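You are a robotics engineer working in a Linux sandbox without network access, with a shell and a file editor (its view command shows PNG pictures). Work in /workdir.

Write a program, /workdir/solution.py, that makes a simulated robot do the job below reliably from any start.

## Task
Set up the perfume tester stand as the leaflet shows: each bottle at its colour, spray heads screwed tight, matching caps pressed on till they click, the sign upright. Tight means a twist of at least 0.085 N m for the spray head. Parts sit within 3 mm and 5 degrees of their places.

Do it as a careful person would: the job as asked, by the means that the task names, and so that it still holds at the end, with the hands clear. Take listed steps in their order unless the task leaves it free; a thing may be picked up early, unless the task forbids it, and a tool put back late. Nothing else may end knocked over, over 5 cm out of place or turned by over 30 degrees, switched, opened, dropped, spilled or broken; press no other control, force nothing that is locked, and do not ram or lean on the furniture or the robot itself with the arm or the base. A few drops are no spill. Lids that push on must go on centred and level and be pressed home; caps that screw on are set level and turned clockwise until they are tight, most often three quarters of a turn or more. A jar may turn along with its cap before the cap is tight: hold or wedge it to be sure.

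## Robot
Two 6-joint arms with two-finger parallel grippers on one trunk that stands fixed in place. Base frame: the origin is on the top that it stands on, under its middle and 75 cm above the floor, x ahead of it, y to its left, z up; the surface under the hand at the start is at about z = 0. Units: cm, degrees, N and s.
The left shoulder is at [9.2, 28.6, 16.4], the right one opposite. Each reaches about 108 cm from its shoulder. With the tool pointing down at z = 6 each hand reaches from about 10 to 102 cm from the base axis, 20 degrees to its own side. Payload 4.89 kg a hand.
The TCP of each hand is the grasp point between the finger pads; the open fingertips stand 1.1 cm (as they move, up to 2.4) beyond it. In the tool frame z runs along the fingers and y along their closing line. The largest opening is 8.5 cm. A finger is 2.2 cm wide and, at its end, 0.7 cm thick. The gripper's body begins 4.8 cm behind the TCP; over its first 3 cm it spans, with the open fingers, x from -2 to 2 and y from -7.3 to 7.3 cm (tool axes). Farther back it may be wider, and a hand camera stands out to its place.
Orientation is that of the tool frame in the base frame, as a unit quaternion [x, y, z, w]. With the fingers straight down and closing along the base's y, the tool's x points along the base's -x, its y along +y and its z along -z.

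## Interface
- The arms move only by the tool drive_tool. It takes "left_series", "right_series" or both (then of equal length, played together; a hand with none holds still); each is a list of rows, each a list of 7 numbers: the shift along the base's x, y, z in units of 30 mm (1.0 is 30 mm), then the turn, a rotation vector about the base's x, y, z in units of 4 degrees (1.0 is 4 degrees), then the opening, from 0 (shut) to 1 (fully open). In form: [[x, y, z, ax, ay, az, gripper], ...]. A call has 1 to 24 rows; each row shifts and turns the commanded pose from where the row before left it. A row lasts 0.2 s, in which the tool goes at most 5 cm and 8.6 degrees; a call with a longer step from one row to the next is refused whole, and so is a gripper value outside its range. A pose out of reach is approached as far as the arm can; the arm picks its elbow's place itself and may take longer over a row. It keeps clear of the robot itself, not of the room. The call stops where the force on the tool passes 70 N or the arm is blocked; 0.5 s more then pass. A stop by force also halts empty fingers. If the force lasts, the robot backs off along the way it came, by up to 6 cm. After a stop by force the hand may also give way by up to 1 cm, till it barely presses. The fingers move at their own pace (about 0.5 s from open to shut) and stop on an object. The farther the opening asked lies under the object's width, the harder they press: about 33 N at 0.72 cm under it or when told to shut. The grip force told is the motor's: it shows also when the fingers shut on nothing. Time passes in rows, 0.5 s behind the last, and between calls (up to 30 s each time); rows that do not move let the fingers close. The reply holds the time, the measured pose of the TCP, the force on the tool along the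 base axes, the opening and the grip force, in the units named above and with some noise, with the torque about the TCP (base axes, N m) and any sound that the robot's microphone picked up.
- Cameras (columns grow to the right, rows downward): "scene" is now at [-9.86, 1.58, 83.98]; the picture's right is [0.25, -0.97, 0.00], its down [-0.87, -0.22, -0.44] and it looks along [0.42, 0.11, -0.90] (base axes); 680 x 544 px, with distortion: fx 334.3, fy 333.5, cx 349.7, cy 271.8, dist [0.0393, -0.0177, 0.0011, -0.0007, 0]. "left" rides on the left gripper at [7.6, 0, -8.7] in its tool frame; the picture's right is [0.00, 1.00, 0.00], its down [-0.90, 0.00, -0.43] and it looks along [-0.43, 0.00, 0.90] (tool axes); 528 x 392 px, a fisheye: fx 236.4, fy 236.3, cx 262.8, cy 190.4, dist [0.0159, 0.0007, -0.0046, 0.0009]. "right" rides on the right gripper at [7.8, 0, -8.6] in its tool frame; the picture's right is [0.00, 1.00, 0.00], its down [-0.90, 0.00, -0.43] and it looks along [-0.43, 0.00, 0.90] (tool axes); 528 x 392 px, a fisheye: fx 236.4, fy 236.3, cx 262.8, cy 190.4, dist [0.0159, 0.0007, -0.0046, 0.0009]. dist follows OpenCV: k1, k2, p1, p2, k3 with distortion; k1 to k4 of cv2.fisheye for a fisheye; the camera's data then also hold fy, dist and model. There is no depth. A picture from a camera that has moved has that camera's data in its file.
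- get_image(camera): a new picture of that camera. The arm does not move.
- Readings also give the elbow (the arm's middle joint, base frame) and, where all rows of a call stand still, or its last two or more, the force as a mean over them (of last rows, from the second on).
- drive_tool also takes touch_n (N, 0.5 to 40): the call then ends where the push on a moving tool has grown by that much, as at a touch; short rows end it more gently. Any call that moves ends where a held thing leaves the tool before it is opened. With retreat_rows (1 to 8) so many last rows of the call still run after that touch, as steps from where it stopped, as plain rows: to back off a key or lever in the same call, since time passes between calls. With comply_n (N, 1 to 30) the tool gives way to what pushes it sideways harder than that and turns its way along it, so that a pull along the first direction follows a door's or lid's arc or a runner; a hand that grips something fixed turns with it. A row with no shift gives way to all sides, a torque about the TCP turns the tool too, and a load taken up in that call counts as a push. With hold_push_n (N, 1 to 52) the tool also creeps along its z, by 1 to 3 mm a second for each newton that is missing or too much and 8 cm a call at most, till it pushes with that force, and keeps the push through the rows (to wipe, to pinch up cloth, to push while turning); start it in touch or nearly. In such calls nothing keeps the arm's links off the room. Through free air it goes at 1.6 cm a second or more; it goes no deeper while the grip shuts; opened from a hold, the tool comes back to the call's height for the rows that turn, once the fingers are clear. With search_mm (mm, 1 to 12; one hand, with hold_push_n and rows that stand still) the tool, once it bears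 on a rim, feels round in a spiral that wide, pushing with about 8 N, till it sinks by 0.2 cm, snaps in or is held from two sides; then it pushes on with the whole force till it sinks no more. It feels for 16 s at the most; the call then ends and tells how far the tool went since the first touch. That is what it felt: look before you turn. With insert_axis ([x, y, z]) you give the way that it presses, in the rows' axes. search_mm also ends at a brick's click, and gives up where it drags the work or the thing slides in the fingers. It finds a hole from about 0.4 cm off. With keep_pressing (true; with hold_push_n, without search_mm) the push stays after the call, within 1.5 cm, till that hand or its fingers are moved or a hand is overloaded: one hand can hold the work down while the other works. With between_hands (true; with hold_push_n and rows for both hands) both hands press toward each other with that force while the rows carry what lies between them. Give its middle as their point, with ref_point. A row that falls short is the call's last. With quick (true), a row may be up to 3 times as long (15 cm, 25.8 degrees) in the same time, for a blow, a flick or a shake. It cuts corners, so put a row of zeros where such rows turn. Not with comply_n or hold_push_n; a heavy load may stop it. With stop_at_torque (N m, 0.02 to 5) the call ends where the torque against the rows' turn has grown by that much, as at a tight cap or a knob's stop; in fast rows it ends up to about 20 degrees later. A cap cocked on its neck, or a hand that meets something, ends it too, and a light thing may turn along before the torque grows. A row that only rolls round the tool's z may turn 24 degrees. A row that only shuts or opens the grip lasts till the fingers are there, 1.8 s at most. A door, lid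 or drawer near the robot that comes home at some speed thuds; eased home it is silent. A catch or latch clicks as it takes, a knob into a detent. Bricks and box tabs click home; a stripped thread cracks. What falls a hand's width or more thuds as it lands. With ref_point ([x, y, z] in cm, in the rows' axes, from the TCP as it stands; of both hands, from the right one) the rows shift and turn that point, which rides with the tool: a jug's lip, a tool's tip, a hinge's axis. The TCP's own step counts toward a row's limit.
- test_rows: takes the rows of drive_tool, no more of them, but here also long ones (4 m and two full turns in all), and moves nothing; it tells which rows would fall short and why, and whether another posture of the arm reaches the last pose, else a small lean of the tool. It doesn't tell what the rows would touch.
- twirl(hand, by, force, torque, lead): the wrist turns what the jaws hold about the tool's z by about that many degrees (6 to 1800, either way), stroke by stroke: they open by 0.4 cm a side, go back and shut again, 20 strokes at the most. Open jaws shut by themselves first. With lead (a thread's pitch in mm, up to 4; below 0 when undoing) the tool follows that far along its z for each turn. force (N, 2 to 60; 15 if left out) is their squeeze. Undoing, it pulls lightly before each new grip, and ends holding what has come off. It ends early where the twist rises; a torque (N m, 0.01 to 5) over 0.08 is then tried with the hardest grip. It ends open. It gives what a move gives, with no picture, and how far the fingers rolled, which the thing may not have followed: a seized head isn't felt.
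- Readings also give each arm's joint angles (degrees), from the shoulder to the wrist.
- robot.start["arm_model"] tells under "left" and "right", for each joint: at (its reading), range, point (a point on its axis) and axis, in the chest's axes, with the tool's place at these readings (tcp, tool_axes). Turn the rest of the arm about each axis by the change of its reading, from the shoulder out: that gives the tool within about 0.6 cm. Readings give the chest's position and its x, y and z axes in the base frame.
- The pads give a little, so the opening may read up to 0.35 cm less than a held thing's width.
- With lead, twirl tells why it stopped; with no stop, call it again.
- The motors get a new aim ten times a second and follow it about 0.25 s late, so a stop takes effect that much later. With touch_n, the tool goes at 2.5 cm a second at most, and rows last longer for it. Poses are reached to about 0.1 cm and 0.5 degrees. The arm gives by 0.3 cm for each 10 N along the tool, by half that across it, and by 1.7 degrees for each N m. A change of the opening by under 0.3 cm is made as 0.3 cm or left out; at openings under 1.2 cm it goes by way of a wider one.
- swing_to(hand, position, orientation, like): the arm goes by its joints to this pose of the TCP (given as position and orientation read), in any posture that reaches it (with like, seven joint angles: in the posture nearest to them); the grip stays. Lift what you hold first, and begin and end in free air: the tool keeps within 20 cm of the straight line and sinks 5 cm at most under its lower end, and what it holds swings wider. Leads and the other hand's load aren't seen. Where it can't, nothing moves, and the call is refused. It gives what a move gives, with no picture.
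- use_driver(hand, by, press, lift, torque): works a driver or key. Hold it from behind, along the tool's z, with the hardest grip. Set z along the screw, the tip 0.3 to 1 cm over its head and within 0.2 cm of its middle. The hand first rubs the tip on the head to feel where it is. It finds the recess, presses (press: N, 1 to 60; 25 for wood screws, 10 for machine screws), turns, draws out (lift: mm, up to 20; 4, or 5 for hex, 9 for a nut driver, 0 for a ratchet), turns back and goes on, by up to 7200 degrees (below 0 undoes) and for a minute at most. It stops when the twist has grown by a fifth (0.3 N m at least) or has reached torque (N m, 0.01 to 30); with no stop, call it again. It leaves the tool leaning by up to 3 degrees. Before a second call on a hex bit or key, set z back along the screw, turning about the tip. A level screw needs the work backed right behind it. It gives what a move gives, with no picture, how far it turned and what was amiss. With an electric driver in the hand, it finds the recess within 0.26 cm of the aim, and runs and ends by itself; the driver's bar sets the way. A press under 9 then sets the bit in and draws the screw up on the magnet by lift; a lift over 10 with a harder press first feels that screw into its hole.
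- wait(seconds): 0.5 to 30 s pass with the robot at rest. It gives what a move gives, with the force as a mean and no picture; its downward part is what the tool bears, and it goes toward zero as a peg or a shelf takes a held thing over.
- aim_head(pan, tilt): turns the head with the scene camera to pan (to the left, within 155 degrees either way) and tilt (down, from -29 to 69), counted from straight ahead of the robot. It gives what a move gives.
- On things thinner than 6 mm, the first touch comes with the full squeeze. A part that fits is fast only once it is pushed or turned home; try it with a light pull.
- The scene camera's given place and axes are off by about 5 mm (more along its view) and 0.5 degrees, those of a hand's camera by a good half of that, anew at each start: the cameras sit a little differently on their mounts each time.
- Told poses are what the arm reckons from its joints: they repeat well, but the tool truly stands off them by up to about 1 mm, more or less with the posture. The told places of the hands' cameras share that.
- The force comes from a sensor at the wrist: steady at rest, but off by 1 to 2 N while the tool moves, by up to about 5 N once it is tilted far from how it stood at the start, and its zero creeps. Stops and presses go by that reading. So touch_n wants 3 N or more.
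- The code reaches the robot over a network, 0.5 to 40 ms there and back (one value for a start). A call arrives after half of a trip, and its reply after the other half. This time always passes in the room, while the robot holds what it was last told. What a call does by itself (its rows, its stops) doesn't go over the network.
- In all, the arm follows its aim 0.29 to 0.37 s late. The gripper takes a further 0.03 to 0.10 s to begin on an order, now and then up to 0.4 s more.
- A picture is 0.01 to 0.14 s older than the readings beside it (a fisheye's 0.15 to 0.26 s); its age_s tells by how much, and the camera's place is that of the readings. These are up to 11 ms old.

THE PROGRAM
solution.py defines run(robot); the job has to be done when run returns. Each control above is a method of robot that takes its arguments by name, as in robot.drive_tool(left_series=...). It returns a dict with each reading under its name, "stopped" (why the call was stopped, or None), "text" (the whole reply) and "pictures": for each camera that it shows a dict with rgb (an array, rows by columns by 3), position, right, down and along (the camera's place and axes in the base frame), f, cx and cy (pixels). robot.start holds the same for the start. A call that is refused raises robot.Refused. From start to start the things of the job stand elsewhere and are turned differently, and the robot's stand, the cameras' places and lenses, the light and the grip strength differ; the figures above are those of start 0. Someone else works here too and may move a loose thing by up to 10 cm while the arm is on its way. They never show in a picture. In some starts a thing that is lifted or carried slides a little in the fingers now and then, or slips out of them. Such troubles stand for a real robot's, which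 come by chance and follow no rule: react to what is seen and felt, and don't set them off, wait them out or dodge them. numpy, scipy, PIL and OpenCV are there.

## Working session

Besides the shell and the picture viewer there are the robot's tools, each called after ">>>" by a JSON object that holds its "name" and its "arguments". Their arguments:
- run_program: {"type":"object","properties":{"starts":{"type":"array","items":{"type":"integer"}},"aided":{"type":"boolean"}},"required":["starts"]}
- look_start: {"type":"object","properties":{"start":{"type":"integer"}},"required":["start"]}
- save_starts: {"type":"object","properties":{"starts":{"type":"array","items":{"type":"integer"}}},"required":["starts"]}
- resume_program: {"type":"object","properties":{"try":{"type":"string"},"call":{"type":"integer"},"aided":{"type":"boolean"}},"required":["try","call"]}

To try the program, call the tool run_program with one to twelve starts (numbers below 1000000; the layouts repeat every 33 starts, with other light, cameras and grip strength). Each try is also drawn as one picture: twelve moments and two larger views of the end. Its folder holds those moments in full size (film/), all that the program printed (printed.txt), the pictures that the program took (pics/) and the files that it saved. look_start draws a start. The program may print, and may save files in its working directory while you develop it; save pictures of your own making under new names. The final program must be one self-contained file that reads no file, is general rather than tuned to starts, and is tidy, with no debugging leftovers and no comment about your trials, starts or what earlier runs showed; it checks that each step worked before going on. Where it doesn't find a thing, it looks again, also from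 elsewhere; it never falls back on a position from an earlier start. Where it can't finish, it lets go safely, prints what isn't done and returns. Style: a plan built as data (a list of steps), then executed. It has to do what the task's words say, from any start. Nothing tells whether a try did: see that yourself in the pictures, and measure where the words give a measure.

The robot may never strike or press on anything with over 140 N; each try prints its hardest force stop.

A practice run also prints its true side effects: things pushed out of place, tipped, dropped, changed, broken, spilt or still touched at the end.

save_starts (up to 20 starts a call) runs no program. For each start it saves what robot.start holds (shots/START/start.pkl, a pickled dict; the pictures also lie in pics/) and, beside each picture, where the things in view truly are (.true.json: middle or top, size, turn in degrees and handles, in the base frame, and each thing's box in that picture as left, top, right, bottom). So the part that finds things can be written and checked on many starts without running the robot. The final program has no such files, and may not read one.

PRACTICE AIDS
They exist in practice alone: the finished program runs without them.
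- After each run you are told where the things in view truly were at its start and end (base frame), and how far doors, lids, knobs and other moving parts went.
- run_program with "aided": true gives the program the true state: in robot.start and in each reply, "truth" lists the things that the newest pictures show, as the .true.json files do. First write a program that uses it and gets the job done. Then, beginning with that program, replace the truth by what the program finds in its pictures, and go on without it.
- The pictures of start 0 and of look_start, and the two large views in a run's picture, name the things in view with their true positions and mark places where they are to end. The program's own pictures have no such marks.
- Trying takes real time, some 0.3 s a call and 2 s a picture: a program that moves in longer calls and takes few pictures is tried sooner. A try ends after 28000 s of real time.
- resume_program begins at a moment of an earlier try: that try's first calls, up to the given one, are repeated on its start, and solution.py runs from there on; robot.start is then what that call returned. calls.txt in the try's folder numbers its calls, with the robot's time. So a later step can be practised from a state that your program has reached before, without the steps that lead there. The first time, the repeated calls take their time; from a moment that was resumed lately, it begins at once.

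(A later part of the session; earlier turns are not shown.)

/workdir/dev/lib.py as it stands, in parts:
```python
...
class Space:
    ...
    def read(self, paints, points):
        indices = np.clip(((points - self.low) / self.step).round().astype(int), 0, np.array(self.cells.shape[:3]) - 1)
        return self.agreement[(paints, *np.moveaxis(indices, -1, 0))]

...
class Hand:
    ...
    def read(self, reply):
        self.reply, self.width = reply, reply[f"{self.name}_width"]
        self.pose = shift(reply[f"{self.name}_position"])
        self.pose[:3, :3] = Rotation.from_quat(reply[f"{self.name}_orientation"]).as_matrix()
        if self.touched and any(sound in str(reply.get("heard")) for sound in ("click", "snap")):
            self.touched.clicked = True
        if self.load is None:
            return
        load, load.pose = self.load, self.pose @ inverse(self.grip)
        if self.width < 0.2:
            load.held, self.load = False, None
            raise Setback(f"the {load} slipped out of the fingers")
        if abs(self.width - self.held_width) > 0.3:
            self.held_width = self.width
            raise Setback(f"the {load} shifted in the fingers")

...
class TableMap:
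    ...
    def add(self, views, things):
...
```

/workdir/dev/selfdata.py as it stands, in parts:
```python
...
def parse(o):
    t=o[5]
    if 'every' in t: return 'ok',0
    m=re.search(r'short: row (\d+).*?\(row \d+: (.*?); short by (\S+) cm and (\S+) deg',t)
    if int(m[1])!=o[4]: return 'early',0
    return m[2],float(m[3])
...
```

>>> {"name": "run_program", "arguments": {"starts": [187,191,220,224,229,234,241,249], "aided": true}}

```text
start 187: the program ran to its end; ended at 1023 s after 381 calls; force stops 0; side effects: none; picture: runs/031_start187/film.png
truly, at the start (base frame, cm): tester stand middle [31.5, -9.7, 1.8], turned -86.0 degrees; pink rose tester middle [28.0, 20.4, 4.6], turned -90.0 degrees; yellow lemon tester middle [28.0, 34.8, 4.6], turned -90.0 degrees; blue ocean tester middle [28.3, 10.4, 4.6], turned -30.0 degrees; green mint tester middle [28.0, 27.6, 4.6], turned -90.0 degrees; scent sign middle [40.5, 31.0, 8.3], turned -90.0 degrees; spray head middle [34.8, 34.8, 5.0], turned -90.0 degrees; pink tester cap middle [21.3, 27.6, 2.7], turned -90.0 degrees; spray head middle [34.8, 27.6, 5.0], turned -90.0 degrees; yellow tester cap middle [21.3, 13.2, 2.7], turned -90.0 degrees; spray head middle [38.6, 19.7, 2.0], turned -159.0 degrees; blue tester cap middle [21.3, 34.8, 2.7], turned -90.0 degrees; spray head middle [38.8, 10.2, 2.0], turned -156.0 degrees; green tester cap middle [21.4, 18.7, 2.7], turned 1.0 degrees; tester stand leaflet middle [55.2, 17.2, 13.3], turned -90.0 degrees; perfume bottle trigger middle [66.2, -13.8, 2.9], turned to -0.0 degrees (shut 0.0, open 16.0)
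truly, at the end (base frame, cm): tester stand middle [31.5, -9.7, 1.8], turned -86.0 degrees; pink rose tester middle [29.7, -0.3, 5.0], turned -177.0 degrees; yellow lemon tester middle [30.1, -6.6, 5.0], turned -175.0 degrees; blue ocean tester middle [30.5, -13.0, 5.0], turned -87.0 degrees; green mint tester middle [30.9, -19.4, 5.0], turned -175.0 degrees; scent sign middle [35.8, -9.4, 9.1], turned -86.0 degrees; pink tester cap middle [29.7, -0.3, 9.3], turned -128.0 degrees; yellow tester cap middle [30.1, -6.6, 9.3], turned -114.0 degrees; blue tester cap middle [30.5, -13.0, 9.3], turned 53.0 degrees; green tester cap middle [30.9, -19.4, 9.3], turned -31.0 degrees; tester stand leaflet middle [55.2, 17.2, 13.3], turned -90.0 degrees; folded sweatshirt middle [87.4, 28.6, 13.8], turned -101.0 degrees
truly, parts that move: perfume bottle trigger turns from 0 (shut) to 16 (open) degrees: -0 at the start, -0 to -0 on the way, -0 at the end
seat the yellow cap: the yellow cap isn't where it was
The tester stand is set up.
END t1023/w1285

start 191: the program ran to its end; ended at 1046 s after 384 calls; force stops 0; side effects: none; picture: runs/031_start191/film.png
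truly, at the start (base frame, cm): tester stand middle [27.0, -8.0, 1.8], turned -90.0 degrees; pink rose tester middle [28.0, 20.4, 4.6], turned -90.0 degrees; yellow lemon tester middle [28.0, 34.8, 4.6], turned -90.0 degrees; blue ocean tester middle [28.0, 13.2, 4.6], turned -90.0 degrees; green mint tester middle [28.0, 27.6, 4.6], turned -90.0 degrees; scent sign middle [40.5, 31.0, 8.3], turned -90.0 degrees; spray head middle [36.9, 41.1, 1.2], turned 82.0 degrees; pink tester cap middle [21.0, 25.7, 2.7], turned -166.0 degrees; spray head middle [34.8, 27.6, 5.0], turned -90.0 degrees; yellow tester cap middle [20.6, 10.6, 2.7], turned 103.0 degrees; spray head middle [32.3, 21.9, 2.0], turned -12.0 degrees; blue tester cap middle [21.3, 34.8, 2.7], turned -90.0 degrees; spray head middle [37.5, 3.0, 1.2], turned 91.0 degrees; green tester cap middle [21.7, 19.4, 2.7], turned -166.0 degrees; tester stand leaflet middle [54.7, 17.2, 13.3], turned -89.0 degrees; folded sweatshirt middle [87.4, 28.6, 13.8], turned -101.0 degrees
truly, at the end (base frame, cm): tester stand middle [27.0, -8.0, 1.8], turned -90.0 degrees; pink rose tester middle [25.8, 1.6, 5.0], turned -179.0 degrees; yellow lemon tester middle [25.8, -4.8, 5.0], turned -179.0 degrees; blue ocean tester middle [25.8, -11.2, 5.0], turned 180.0 degrees; green mint tester middle [25.8, -17.7, 5.0], turned 180.0 degrees; scent sign middle [31.3, -8.1, 9.1], turned -90.0 degrees; pink tester cap middle [25.8, 1.6, 9.4], turned 165.0 degrees; yellow tester cap middle [25.8, -4.8, 9.3], turned 97.0 degrees; blue tester cap middle [25.8, -11.2, 9.3], turned 61.0 degrees; green tester cap middle [25.8, -17.7, 9.3], turned 162.0 degrees; tester stand leaflet middle [54.7, 17.2, 13.3], turned -89.0 degrees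; folded sweatshirt middle [87.4, 28.6, 13.8], turned -101.0 degrees
truly, parts that move: perfume bottle trigger turns from 0 (shut) to 16 (open) degrees: -0 at the start, -0 to -0 on the way, -0 at the end
seat the sign: the sign isn't where it was
The tester stand is set up.
END t1046/w1349

start 220: the program ran to its end; ended at 1087 s after 419 calls; force stops 0; side effects: none; picture: runs/031_start220/film.png
truly, at the start (base frame, cm): tester stand middle [31.4, -9.7, 1.8], turned -86.0 degrees; pink rose tester middle [28.0, 20.4, 4.6], turned -90.0 degrees; yellow lemon tester middle [28.0, 34.8, 4.6], turned -90.0 degrees; blue ocean tester middle [28.3, 10.4, 4.6], turned -30.0 degrees; green mint tester middle [28.0, 27.6, 4.6], turned -90.0 degrees; scent sign middle [40.5, 31.0, 8.3], turned -90.0 degrees; spray head middle [34.8, 34.8, 5.0], turned -90.0 degrees; pink tester cap middle [21.3, 27.6, 2.7], turned -90.0 degrees; spray head middle [34.8, 27.6, 5.0], turned -90.0 degrees; yellow tester cap middle [21.3, 13.2, 2.7], turned -90.0 degrees; spray head middle [38.6, 19.7, 2.0], turned -159.0 degrees; blue tester cap middle [21.3, 34.8, 2.7], turned -90.0 degrees; spray head middle [38.8, 10.2, 2.0], turned -156.0 degrees; green tester cap middle [21.4, 18.7, 2.7], turned 1.0 degrees; perfume bottle trigger middle [66.2, -13.8, 2.9], turned to -0.0 degrees (shut 0.0, open 16.0); perfume spray bottle middle [62.9, -20.7, 2.9], turned 173.0 degrees
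truly, at the end (base frame, cm): tester stand middle [31.4, -9.7, 1.8], turned -86.0 degrees; pink rose tester middle [29.6, -0.3, 5.0], turned -176.0 degrees; yellow lemon tester middle [30.1, -6.6, 5.0], turned -175.0 degrees; blue ocean tester middle [30.4, -13.0, 5.0], turned -86.0 degrees; green mint tester middle [30.8, -19.3, 5.0], turned -177.0 degrees; scent sign middle [35.7, -9.5, 9.1], turned -86.0 degrees; pink tester cap middle [29.6, -0.3, 9.3], turned -94.0 degrees; yellow tester cap middle [30.1, -6.6, 9.3], turned -86.0 degrees; blue tester cap middle [30.4, -13.0, 9.3], turned 53.0 degrees; green tester cap middle [30.8, -19.3, 9.3], turned -30.0 degrees; tester stand leaflet middle [55.2, 17.2, 13.3], turned -90.0 degrees; folded sweatshirt middle [87.4, 28.6, 13.8], turned -101.0 degrees
truly, parts that move: perfume bottle trigger turns from 0 (shut) to 16 (open) degrees: -0 at the start, -0 to -0 on the way, -0 at the end
seat the pink cap: the pink cap slipped out of the fingers
The tester stand is set up.
END t1087/w1361

start 224: the program ran to its end; ended at 1073 s after 404 calls; force stops 0; side effects: none; picture: runs/031_start224/film.png
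truly, at the start (base frame, cm): tester stand middle [27.0, -8.0, 1.8], turned -90.0 degrees; pink rose tester middle [28.0, 20.4, 4.6], turned -90.0 degrees; yellow lemon tester middle [28.0, 34.8, 4.6], turned -90.0 degrees; blue ocean tester middle [28.0, 13.2, 4.6], turned -90.0 degrees; green mint tester middle [28.0, 27.6, 4.6], turned -90.0 degrees; scent sign middle [40.5, 31.0, 8.3], turned -90.0 degrees; spray head middle [36.9, 41.1, 1.2], turned 82.0 degrees; pink tester cap middle [21.0, 25.7, 2.7], turned -166.0 degrees; spray head middle [34.8, 27.6, 5.0], turned -90.0 degrees; yellow tester cap middle [20.6, 10.6, 2.7], turned 103.0 degrees; spray head middle [32.3, 21.9, 2.0], turned -12.0 degrees; blue tester cap middle [21.3, 34.8, 2.7], turned -90.0 degrees; spray head middle [37.5, 3.0, 1.2], turned 91.0 degrees; green tester cap middle [21.7, 19.4, 2.7], turned -166.0 degrees; tester stand leaflet middle [54.7, 17.2, 13.3], turned -89.0 degrees; folded sweatshirt middle [87.4, 28.6, 13.8], turned -101.0 degrees
truly, at the end (base frame, cm): tester stand middle [27.0, -8.0, 1.8], turned -90.0 degrees; pink rose tester middle [25.8, 1.6, 5.0], turned -180.0 degrees; yellow lemon tester middle [25.8, -4.8, 5.0], turned -179.0 degrees; blue ocean tester middle [25.8, -11.2, 5.0], turned -179.0 degrees; green mint tester middle [25.8, -17.6, 5.0], turned 180.0 degrees; scent sign middle [31.5, -8.0, 9.1], turned -90.0 degrees; pink tester cap middle [25.8, 1.6, 9.3], turned 157.0 degrees; yellow tester cap middle [25.8, -4.8, 9.3], turned 106.0 degrees; blue tester cap middle [25.8, -11.2, 9.3], turned 53.0 degrees; green tester cap middle [25.8, -17.6, 9.3], turned 167.0 degrees; tester stand leaflet middle [54.7, 17.2, 13.3], turned -89.0 degrees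; folded sweatshirt middle [87.4, 28.6, 13.8], turned -101.0 degrees
truly, parts that move: perfume bottle trigger turns from 0 (shut) to 16 (open) degrees: -0 at the start, -0 to -0 on the way, -0 at the end
seat the blue bottle: the blue bottle slipped out of the fingers
The tester stand is set up.
END t1073/w1348

start 229: the program ran to its end; ended at 1008 s after 366 calls; force stops 0; side effects: none; picture: runs/031_start229/film.png
truly, at the start (base frame, cm): tester stand middle [29.5, -15.7, 1.8], turned -3.0 degrees; pink rose tester middle [28.0, 20.4, 4.6], turned -90.0 degrees; yellow lemon tester middle [28.0, 34.8, 4.6], turned -90.0 degrees; blue ocean tester middle [30.1, 7.1, 3.8], turned -1.0 degrees; green mint tester middle [31.6, 25.6, 4.6], turned -179.0 degrees; scent sign middle [40.5, 31.0, 8.3], turned -90.0 degrees; spray head middle [34.8, 34.8, 5.0], turned -90.0 degrees; pink tester cap middle [21.3, 27.6, 2.7], turned -90.0 degrees; spray head middle [37.9, 25.6, 2.0], turned -11.0 degrees; yellow tester cap middle [19.6, 7.1, 1.9], turned -13.0 degrees; spray head middle [38.2, 17.5, 2.0], turned -3.0 degrees; blue tester cap middle [21.3, 34.8, 2.7], turned -90.0 degrees; spray head middle [36.4, 8.9, 1.2], turned -9.0 degrees; green tester cap middle [21.3, 20.4, 2.7], turned -90.0 degrees; tester stand leaflet middle [55.6, 23.6, 13.3], turned -92.0 degrees; perfume spray bottle middle [62.9, -20.7, 2.9], turned 173.0 degrees
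truly, at the end (base frame, cm): tester stand middle [29.5, -15.7, 1.8], turned -3.0 degrees; pink rose tester middle [19.8, -16.5, 5.0], turned -92.0 degrees; yellow lemon tester middle [26.3, -16.8, 5.0], turned -92.0 degrees; blue ocean tester middle [32.6, -17.1, 5.0], turned -2.0 degrees; green mint tester middle [39.1, -17.5, 5.0], turned 177.0 degrees; scent sign middle [29.7, -11.5, 9.1], turned -3.0 degrees; pink tester cap middle [19.9, -16.5, 9.4], turned -143.0 degrees; yellow tester cap middle [26.3, -16.8, 9.3], turned -29.0 degrees; blue tester cap middle [32.6, -17.1, 9.3], turned 69.0 degrees; green tester cap middle [39.1, -17.5, 9.3], turned -119.0 degrees; tester stand leaflet middle [55.6, 23.6, 13.3], turned -92.0 degrees; folded sweatshirt middle [87.4, 28.6, 13.8], turned -101.0 degrees
truly, parts that move: perfume bottle trigger turns from 0 (shut) to 16 (open) degrees: -0 at the start, -0 to -0 on the way, -0 at the end
The tester stand is set up.
END t1008/w1319

start 234: the program ran to its end; ended at 1103 s after 404 calls; force stops 0; side effects: none; picture: runs/031_start234/film.png
truly, at the start (base frame, cm): tester stand middle [29.3, -9.6, 1.8], turned -55.0 degrees; pink rose tester middle [28.0, 20.4, 4.6], turned -90.0 degrees; yellow lemon tester middle [28.0, 34.8, 4.6], turned -90.0 degrees; blue ocean tester middle [28.0, 13.2, 4.6], turned -90.0 degrees; green mint tester middle [30.0, 28.8, 4.6], turned 28.0 degrees; scent sign middle [40.5, 31.0, 8.3], turned -90.0 degrees; spray head middle [34.5, 41.2, 1.1], turned -37.0 degrees; pink tester cap middle [21.3, 27.6, 2.7], turned -90.0 degrees; spray head middle [34.8, 27.6, 5.0], turned -90.0 degrees; yellow tester cap middle [21.3, 13.2, 2.7],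 turned -90.0 degrees; spray head middle [37.7, 18.3, 2.0], turned 169.0 degrees; blue tester cap middle [25.3, 40.1, 1.9], turned -107.0 degrees; spray head middle [38.2, 13.5, 2.0], turned 169.0 degrees; green tester cap middle [20.2, 21.8, 2.7], turned 162.0 degrees; tester stand leaflet middle [56.0, 15.0, 13.3], turned -90.0 degrees; perfume bottle trigger middle [66.2, -13.8, 2.9], turned to -0.0 degrees (shut 0.0, open 16.0)
truly, at the end (base frame, cm): tester stand middle [29.3, -9.6, 1.8], turned -55.0 degrees; pink rose tester middle [22.9, -2.4, 5.0], turned -145.0 degrees; yellow lemon tester middle [26.5, -7.6, 5.0], turned -54.0 degrees; blue ocean tester middle [30.2, -12.9, 5.0], turned -145.0 degrees; green mint tester middle [33.9, -18.1, 5.0], turned -55.0 degrees; scent sign middle [32.9, -7.0, 9.1], turned -55.0 degrees; pink tester cap middle [22.9, -2.4, 9.3], turned -88.0 degrees; yellow tester cap middle [26.5, -7.6, 9.3], turned -108.0 degrees; blue tester cap middle [30.2, -12.9, 9.3], turned -166.0 degrees; green tester cap middle [33.9, -18.1, 9.3], turned 125.0 degrees; tester stand leaflet middle [56.0, 15.0, 13.3], turned -90.0 degrees
truly, parts that move: perfume bottle trigger turns from 0 (shut) to 16 (open) degrees: -0 at the start, -0 to -0 on the way, -0 at the end
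The tester stand is set up.
END t1102/w1430

start 241: the program ran to its end; ended at 1232 s after 446 calls; force stops 0; side effects: none; picture: runs/031_start241/film.png
truly, at the start (base frame, cm): tester stand middle [28.9, -6.9, 1.8], turned -82.0 degrees; pink rose tester middle [29.8, 22.0, 4.6], turned 5.0 degrees; yellow lemon tester middle [29.6, 45.0, 1.8], turned 16.0 degrees; blue ocean tester middle [28.0, 13.2, 4.6], turned -90.0 degrees; green mint tester middle [28.0, 27.6, 4.6], turned -90.0 degrees; scent sign middle [40.5, 31.0, 8.3], turned -90.0 degrees; spray head middle [38.1, 44.0, 1.2], turned 10.0 degrees; pink tester cap middle [21.3, 27.6, 2.7], turned -90.0 degrees; spray head middle [34.8, 27.6, 5.0], turned -90.0 degrees; yellow tester cap middle [21.3, 13.2, 2.7], turned -90.0 degrees; spray head middle [37.2, 19.3, 2.0], turned 171.0 degrees; blue tester cap middle [24.7, 42.1, 1.6], turned -173.0 degrees; spray head middle [32.4, 14.2, 2.0], turned -9.0 degrees; green tester cap middle [24.6, 21.3, 2.7], turned 167.0 degrees; tester stand leaflet middle [55.1, 16.6, 13.3], turned -92.0 degrees; perfume bottle trigger middle [66.2, -13.8, 2.9], turned to -0.0 degrees (shut 0.0, open 16.0)
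truly, at the end (base frame, cm): tester stand middle [28.9, -6.9, 1.8], turned -82.0 degrees; pink rose tester middle [26.4, 2.4, 5.0], turned 8.0 degrees; yellow lemon tester middle [27.3, -4.0, 5.0], turned 98.0 degrees; blue ocean tester middle [28.2, -10.3, 5.0], turned -170.0 degrees; green mint tester middle [29.1, -16.6, 5.0], turned -171.0 degrees; scent sign middle [33.4, -6.2, 9.1], turned -82.0 degrees; pink tester cap middle [26.4, 2.4, 9.3], turned -138.0 degrees; yellow tester cap middle [27.3, -4.0, 9.3], turned -112.0 degrees; blue tester cap middle [28.2, -10.3, 9.3], turned 109.0 degrees; green tester cap middle [29.1, -16.6, 9.3], turned 135.0 degrees; tester stand leaflet middle [55.1, 16.6, 13.3], turned -92.0 degrees
truly, parts that move: perfume bottle trigger turns from 0 (shut) to 16 (open) degrees: -0 at the start, -0 to -0 on the way, -0 at the end
The tester stand is set up.
END t1232/w1607

start 249: the program ran to its end; ended at 1210 s after 468 calls; force stops 0; side effects: none; picture: runs/031_start249/film.png
truly, at the start (base frame, cm): tester stand middle [30.0, -14.1, 1.8], turned 19.0 degrees; pink rose tester middle [27.7, 19.1, 4.6], turned -9.0 degrees; yellow lemon tester middle [27.3, 38.2, 4.6], turned 100.0 degrees; blue ocean tester middle [27.8, 4.3, 1.8], turned -118.0 degrees; green mint tester middle [28.0, 27.6, 4.6], turned -90.0 degrees; scent sign middle [40.5, 31.0, 8.3], turned -90.0 degrees; spray head middle [37.7, 32.6, 2.0], turned 0.0 degrees; pink tester cap middle [21.3, 27.6, 2.7], turned -90.0 degrees; spray head middle [34.8, 27.6, 5.0], turned -90.0 degrees; yellow tester cap middle [20.9, 10.9, 2.7], turned -39.0 degrees; spray head middle [37.4, 20.4, 2.0], turned -1.0 degrees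; blue tester cap middle [21.3, 34.8, 2.7], turned -90.0 degrees; spray head middle [38.3, 7.3, 1.1], turned -121.0 degrees; green tester cap middle [21.3, 20.4, 2.7], turned -90.0 degrees; perfume bottle trigger middle [66.2, -13.8, 2.9], turned to -0.0 degrees (shut 0.0, open 16.0); perfume spray bottle middle [62.9, -20.7, 2.9], turned 173.0 degrees
truly, at the end (base frame, cm): tester stand middle [30.0, -14.1, 1.8], turned 19.0 degrees; pink rose tester middle [21.3, -18.4, 5.0], turned -70.0 degrees; yellow lemon tester middle [27.4, -16.3, 5.0], turned 19.0 degrees; blue ocean tester middle [33.5, -14.2, 5.0], turned 111.0 degrees; green mint tester middle [39.5, -12.1, 5.0], turned -71.0 degrees; scent sign middle [28.7, -10.2, 9.1], turned 19.0 degrees; pink tester cap middle [21.3, -18.4, 9.3], turned -156.0 degrees; yellow tester cap middle [27.4, -16.3, 9.3], turned -50.0 degrees; blue tester cap middle [33.5, -14.2, 9.3], turned -177.0 degrees; green tester cap middle [39.5, -12.1, 9.3], turned -114.0 degrees; tester stand leaflet middle [56.0, 15.0, 13.3], turned -90.0 degrees; folded sweatshirt middle [87.4, 28.6, 13.8], turned -101.0 degrees
truly, parts that move: perfume bottle trigger turns from 0 (shut) to 16 (open) degrees: -0 at the start, -0 to -0 on the way, -0 at the end
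seat the pink bottle: the pink bottle slipped out of the fingers
seat the blue spray head: the spray head isn't where it was
seat the blue cap: the blue cap slipped out of the fingers
The tester stand is set up.
END t1210/w1520
```

```bash
cd /workdir; for d in runs/02[5-9]_* runs/03*; do if [ -f $d/trace.txt ]; then s=$(grep -E "slipped|shifted" $d/trace.txt | sed 's/.*: the //; s/ out of the fingers//; s/ in the fingers//' | tr '\n' ';'); e=$(grep -cE "is set up" $d/trace.txt); echo "$(basename $d) ok=$e $s"; fi; done | awk 'NF>2 || /ok=0/' ; ls -d runs/02[5-9]_* runs/03* | wc -l; awk '{ if (length($0)>130) n++; if (length($0)>140) m++ } END {print n, m, NR}' dev/lib.py; python -m pyflakes dev/lib.py; python -m pylint --version
```

```text
025_start110 ok=0 
025_start119 ok=1 blue bottle shifted;blue bottle slipped;spray head slipped;
025_start148 ok=1 green bottle shifted;green bottle slipped;
025_start165 ok=0 
025_start169 ok=0 
026_start171 ok=0 pink bottle slipped;
026_start172 ok=0 
026_start173 ok=0 
026_start177 ok=0 pink bottle shifted;yellow bottle slipped;
029_start171 ok=1 spray head slipped;
029_start177 ok=0 
029_start187 ok=0 blue bottle slipped;
030_start187 ok=0 blue bottle slipped;
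030_start191 ok=0 
030_start212 ok=1 blue bottle slipped;
031_start220 ok=1 pink cap slipped;
031_start224 ok=1 blue bottle slipped;
031_start249 ok=1 pink bottle slipped;blue cap slipped;
54
18 4 1912
python3.13: No module named pyflakes
python3.13: No module named pylint
```

```bash
cd /workdir; grep -A6 "## tighten the pink" runs/031_start229/trace.txt | cut -c1-220; grep -B1 -A12 twirl runs/031_start229/calls.txt | head -20 | cut -c1-250; grep -A22 "## seat the sign" runs/031_start229/trace.txt | cut -c1-200
```

```text
## tighten the pink spray head t213/w303
   v20 stand d [-0.03  0.02  0.  ] 0.1 s0.80 err [-0.1  -0.14  0.  ]
  take left spray head(19.75,-16.55,7.20|0) lean 0/0 w2.4 o3.6 g[ 0.  -0.   7.3]
  let go spray head(19.76,-16.54,7.21|0)
   . 247.4 twirl z10.39 F [-0.1, 0.0, 0.0] fingers rolled: 360.0 strokes: 4
   . 280.7 twirl z10.07 F [0.2, 0.1, -0.1] fingers rolled: 331.0 strokes: 5 stopped: the twist at the wrist rose to the torque asked for
## seat the yellow spray head t282/w392
111 220.1 s drive_tool
112 247.4 s twirl
113 280.7 s twirl
114 282.5 s drive_tool
115 296.5 s drive_tool
116 298.5 s drive_tool
117 298.5 s get_image
118 301.9 s drive_tool
119 304.9 s drive_tool
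120 305.9 s drive_tool
121 307.8 s drive_tool
122 309.2 s drive_tool
123 313.2 s drive_tool
124 313.2 s get_image
125 314.4 s drive_tool
--
135 332.5 s drive_tool
136 351.5 s twirl
137 385.3 s twirl
138 387.0 s drive_tool
## seat the sign t918/w1220
   v48 sign d [-0.05  0.03  0.  ] 0.2 s0.81 err [ 0.   -0.05 -0.02]
  take left sign(41.60,30.95,8.28|5) lean 6/0 w0.5 o1.9 g[ 0.   0.  14.4]
   v49 grip sign d [-0.    0.04  0.  ] [ 0.4 -0.   0. ] s0.55 err [ 0.14 -0.11  0.04]
   v49 stand d [ 0.03 -0.03  0.  ] 0.2 s0.82 err [-0.03 -0.2  -0.  ]
   . 948.4 {'touch_n': 4} z18.07 F [-0.2, -0.2, 0.3] row 8 (left): touch was asked; the commanded pose now lies o
   . 950.1 {'hold_push_n': 12} z18.03 F [-2.3, 0.6, 11.8]
  let go sign(29.74,-11.50,9.12|1)
## straighten the sign t963/w1276
   v50 stand d [-0.01  0.    0.  ] 0.0 s0.78 err [-0.04 -0.2  -0.  ]
   v50 lean 0.1 s0.22 err [-0.02 -0.38 -0.  ]
   v50 lean 2.4 s0.65 err [-0.01 -0.13 -0.01]
   v50 lean 2.3 s0.00 err [-0.03 -0.66 -0.01]
   v51 stand d [-0.02 -0.03  0.  ] 0.0 s0.81 err [-0.05 -0.22 -0.  ]
   v51 lean 0.1 s0.13 err [-0.04 -0.04 -0.  ]
   v51 lean 2.2 s0.22 err [-0.02  0.21 -0.01]
   v51 lean 2.3 s0.04 err [-0.05 -0.29 -0.01]
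## check t984/w1295
## surveyed t1005/w1316 v 59 missing [] sign 1 seated 13
The tester stand is set up.
END t1008/w1319
```

```bash
cd /workdir; for d in 031_start220 031_start224 031_start249 030_start212 029_start171; do echo "== $d"; grep -B2 -A5 "slipped" runs/$d/trace.txt | cut -c1-170; done; grep -n "isn't where" -B3 -A4 runs/031_start191/trace.txt | cut -c1-170
```

```text
== 031_start220
  take left pink cap(21.38,27.71,2.53|1) lean 14/15 w3.3 o4.7 g[0.5 0.  4.2]
   . 735.8 {} z17.61 F [-0.4, 0.2, 0.6] heard: thud row 4 (left): the held thing left the tool; the commanded po thud
seat the pink cap: the pink cap slipped out of the fingers
## surveyed t755/w978 v 44 missing [] sign 1 seated 8
## seat the pink cap t755/w978
   v44 pink cap d [0.01 0.06 0.01] 1.0 s0.74 err [0.03 0.15 0.04]
  take left pink cap(22.73,21.85,2.44|90) lean 0/90 w3.8 o5.2 g[0.  1.4 1.9]
   v45 grip pink cap d [0.07 0.14 0.01] [ 0. -0. -0.] s0.65 err [0.03 0.15 0.06]
== 031_start224
  take left blue bottle(27.99,13.11,4.60|0) lean 0/0 w3.6 o5.0 g[-0.   0.   6.4]
   . 152.4 {} z11.69 F [0.7, -0.4, -0.9] row 6 (left): the held thing left the tool; the commanded po
seat the blue bottle: the blue bottle slipped out of the fingers
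## surveyed t171/w260 v 22 missing [] sign 1 seated 2
## seat the blue bottle t171/w260
   v22 blue bottle d [0.06 0.04 0.  ] 0.3 s0.58 err [ 0.09 -0.05  0.  ]
  take left blue bottle(27.99,12.95,4.60|0) lean 15/15 w3.6 o5.0 g[0.4 0.  6.2]
   v23 grip blue bottle d [-0.06  0.05 -0.06] [ 0.   0.4 -0. ] s0.67 err [ 0.06 -0.19  0.04]
== 031_start249
  take left pink bottle(27.80,19.21,4.60|0) lean 0/0 w3.6 o5.0 g[-0.   0.   6.4]
   . 94.2 {} z12.13 F [0.3, -0.2, -0.6] row 7 (left): the held thing left the tool; the commanded po
seat the pink bottle: the pink bottle slipped out of the fingers
## surveyed t113/w183 v 18 missing [] sign 1 seated 0
## seat the pink bottle t113/w183
   v18 pink bottle d [0.08 0.07 0.  ] 0.2 s0.58 err [0.12 0.13 0.  ]
  take left pink bottle(27.92,19.23,4.60|0) lean 15/15 w3.6 o5.0 g[0.4 0.  6.2]
   v19 grip pink bottle d [0.17 0.09 0.02] [0.  0.1 0. ] s0.69 err [ 0.03  0.   -0.02]
--
  take left blue cap(21.36,34.85,2.78|0) lean 15/15 w3.3 o4.7 g[-0.5  0.   4.2]
   . 943.9 {} z17.65 F [0.3, -0.4, -0.2] row 24 (left): the held thing left the tool; the commanded p
seat the blue cap: the blue cap slipped out of the fingers
## surveyed t963/w1246 v 69 missing [] sign 1 seated 10
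## seat the blue cap t963/w1246
   v69 blue cap d [ 0.04 -0.03  0.  ] 0.4 s0.66 err [0.05 0.05 0.04]
  take left blue cap(31.35,-2.85,1.64|90) lean 30/60 w3.3 o4.4 g[1.3 0.  3.2]
   v70 grip blue cap d [-0.21  0.04  0.23] [ 0. -0.  0.] s0.48 err [-0.06  0.04 -0.37]
== 030_start212
  take left blue bottle(29.43,13.80,4.60|0) lean 0/0 w3.6 o5.0 g[-0.   0.   6.4]
   . 147.7 {} z12.30 F [0.1, 0.5, -0.3] row 7 (left): the held thing left the tool; the commanded po
seat the blue bottle: the blue bottle slipped out of the fingers
## surveyed t166/w341 v 22 missing [] sign 1 seated 2
## seat the blue bottle t166/w341
   v22 blue bottle d [0.03 0.03 0.  ] 0.8 s0.52 err [ 0.14 -0.04  0.  ]
  take left blue bottle(29.44,13.96,4.60|0) lean 15/15 w3.6 o5.0 g[0.4 0.  6.2]
   v23 grip blue bottle d [-0.01  0.04 -0.01] [ 0.   0.3 -0. ] s0.70 err [ 0.16 -0.04 -0.02]
== 029_start171
  take left spray head(39.37,18.61,1.98|90) lean 0/90 w1.7 o3.1 g[1.  3.1 5.3]
   . 552.7 {} z14.66 F [0.5, 0.2, 0.1] heard: thud row 7 (left): the held thing left the tool; the commanded po thud
seat the green spray head: the spray head slipped out of the fingers
## surveyed t578/w768 v 36 missing [] sign 1 seated 7
## seat the green spray head t578/w768
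   v36 spray head d [0.02 0.05 0.  ] 0.3 s0.76 err [ 0.09  0.06 -0.02]
  take left spray head(21.49,-19.04,1.18|90) lean 30/60 w2.4 o3.2 g[1.7 0.  6.3]
   v37 grip spray head d [-0.04 -0.03 -0.01] [0. 0. 0.] s0.60 err [ 0.09  0.01 -0.16]
136-   . 951.1 {'hold_push_n': 40} z13.53 F [-3.3, 6.0, 40.7] heard: snap snap
137-## seat the sign t954/w1249
138-   v48 sign d [0. 0. 0.] 0.0 s0.32 err [ 0.12 -0.12 -0.04]
139:seat the sign: the sign isn't where it was
140-## surveyed t979/w1275 v 56 missing [] sign 1 seated 12
141-## seat the sign t979/w1275
142-   v56 sign d [-0.04  0.02  0.  ] 0.1 s0.76 err [-0.09 -0.11 -0.05]
143-  take left sign(40.31,30.89,8.25|5) lean 5/0 w0.5 o1.9 g[ 0.   0.  14.4]
```

```bash
cd /workdir; for f in src/p*.py; do awk -v f=$f 'length($0)>128 {print f":"FNR": "$0}' $f; done; python - <<'EOF'
import ast,re,collections
src=open('dev/lib.py').read(); tree=ast.parse(src)
words=collections.Counter(re.findall(r'[A-Za-z_]\w*',src))
names=set()
for n in ast.walk(tree):
    if isinstance(n,(ast.FunctionDef,ast.ClassDef)): names.add(n.name)
    elif isinstance(n,ast.Name) and isinstance(n.ctx,ast.Store): names.add(n.id)
    elif isinstance(n,ast.Attribute) and isinstance(n.ctx,ast.Store): names.add(n.attr)
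    elif isinstance(n,ast.arg): names.add(n.arg)
    elif isinstance(n,ast.alias): names.add(n.asname or n.name)
print([n for n in names if words[n]<2])
for f in ast.walk(tree):
    if isinstance(f,ast.FunctionDef):
        st={n.id for n in ast.walk(f) if isinstance(n,ast.Name) and isinstance(n.ctx,ast.Store)}|{a.arg for a in f.args.args}
        ld={n.id for n in ast.walk(f) if isinstance(n,ast.Name) and isinstance(n.ctx,ast.Load)}
        u=[x for x in st-ld if not x.startswith('_') and x!='self']
        if u: print(f.name,u)
EOF
```

```text
src/p3_views.py:81:             cv2.fillConvexPoly(covered, cv2.convexHull(self.project(to_world(thing.pose, hull_points(thing.kind))).astype(np.int32)), 1)
src/p3_views.py:121:         leaves = np.maximum(ramp(paint[:, 1:-7] - paint[:, 7:-1], 0.05, 0.4), 0.35 * (self.close and (thing.held or thing.kind in ("head", "sign"))))
src/p4_finding.py:62:         narrow, wide = (ndimage.gaussian_filter(field, np.multiply(sigmas, size / self.step)) for sigmas in ((0.8, 0.8, 0.8), (2, 2, 0.8)))
src/p4_finding.py:139:         for pose in (*(thing.pose @ shift(Z * step) for step in (-1.2, -0.6, 0.6, 1.2)), turn_about(middle, Z, 180) @ thing.pose):
src/p4_finding.py:153:             brightness, weight = sample(view.rgb, view.project(points)[None])[0].sum(1), (facing * 30 / np.linalg.norm(sight)) ** 2
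src/p4_finding.py:212:     poses = [stand.pose @ shift(x, y, STAND_TOP + COLLAR_WIDTH / 2) @ turn(Z, yaw) @ turn(X, 90) @ shift(-Z * (COLLAR_FOOT + COLLAR_TOP) / 2)
src/p4_finding.py:214:     rough = [rated_fit(views[:1], Thing("head", pose), known, SLIDING, (6, 3)) for pose in poses if not overlaps(Thing("head", pose), known)]
src/p4_finding.py:224:     rating, pose = best_of(rated_fit(views, Thing("sign", pose), known, (1, 0.3, 0.1, 4, 1, 2), (6, 4, 3, 2), pose) for pose in poses)
src/p5_arm.py:132:                                 * Rotation.from_euler("YXZ", np.column_stack([pitch, sideways, roll]), degrees=True)).as_matrix()
src/p6_hand.py:120:         """Measures how the load really sits in the fingers: much as it did, slid down, or, a spray head, turned between the pads."""
src/p6_hand.py:126:             guesses += [(0.085, turn_about(collar, self.pose[:3, 1], angle) @ load.pose, PIVOTED) for angle in (-28, -16, -8, 8, 16, 28)]
src/p6_hand.py:127:         fits = [(doubt, *rated_fit([view], load.at(pose), others, spread, (5, 3, 2), self.pose)) for doubt, pose, spread in guesses]
src/p7_scene.py:64:         room[(self.cells[..., 0] < WORK_AREA[0]) | (self.cells[..., 0] > WORK_AREA[1]) | (np.linalg.norm(self.cells, axis=2) < 20)] = 0
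src/p7_scene.py:124:             close = cdist([thing.centre], centres.reshape(-1, 3)).reshape(room.shape) < thing.shape.reach + radii + 2 * TRANSIT_GAP
src/p7_scene.py:129:         apart = (cdist(bulk[..., :3].reshape(-1, 3), theirs[:, :3]) - theirs[:, 3]).min(1).reshape(bulk.shape[:2]) - bulk[..., 3]
src/p7_scene.py:144:         roomy = (room for room in (0.7, 0.55, 0.4) if self.gaps(hand, poses, width + 2 * room, thing, leeway=2).min() > room - 0.2)
src/p8_planner.py:78:             gaps = scene.gaps(hand, shift(way_out(pose) * min(rise, HOVER) + Z * max(rise - HOVER, 0)) @ tools[left], opening, thing)
src/p8_planner.py:113:         places += [hole for hole in holes if all(other.distance(to_world(hole, Z * 7.6)) > 1.5 for other in scene.besides(thing))]
src/p8_planner.py:123:     unfit = np.array([np.inf if grasp.lean > SEATING_LEAN[thing.kind] else max(-grasp.pose[2, 0], 0)  # the camera aims best from above
src/p9_job.py:59:             costs += onward[:, None] + 0.0008 * np.abs(np.nan_to_num(hand.arm.joints(tools.reshape(-1, 4, 4))[:, 5])).reshape(costs.shape)
src/p9_job.py:172:         corner_in = [tool(0.35, across, sunk, 4) for sunk, across in sways] + [tool(inward, 0, 0.6, 4) for inward in (0.35, 0.1, -0.15)]
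src/p9_job.py:259:         return min(parts, key=lambda part: -1 if sits_at(part, seat) else (place_costs(scene, self.left, part, squared_up(part)) + own).min())
['_step', 'run']
```

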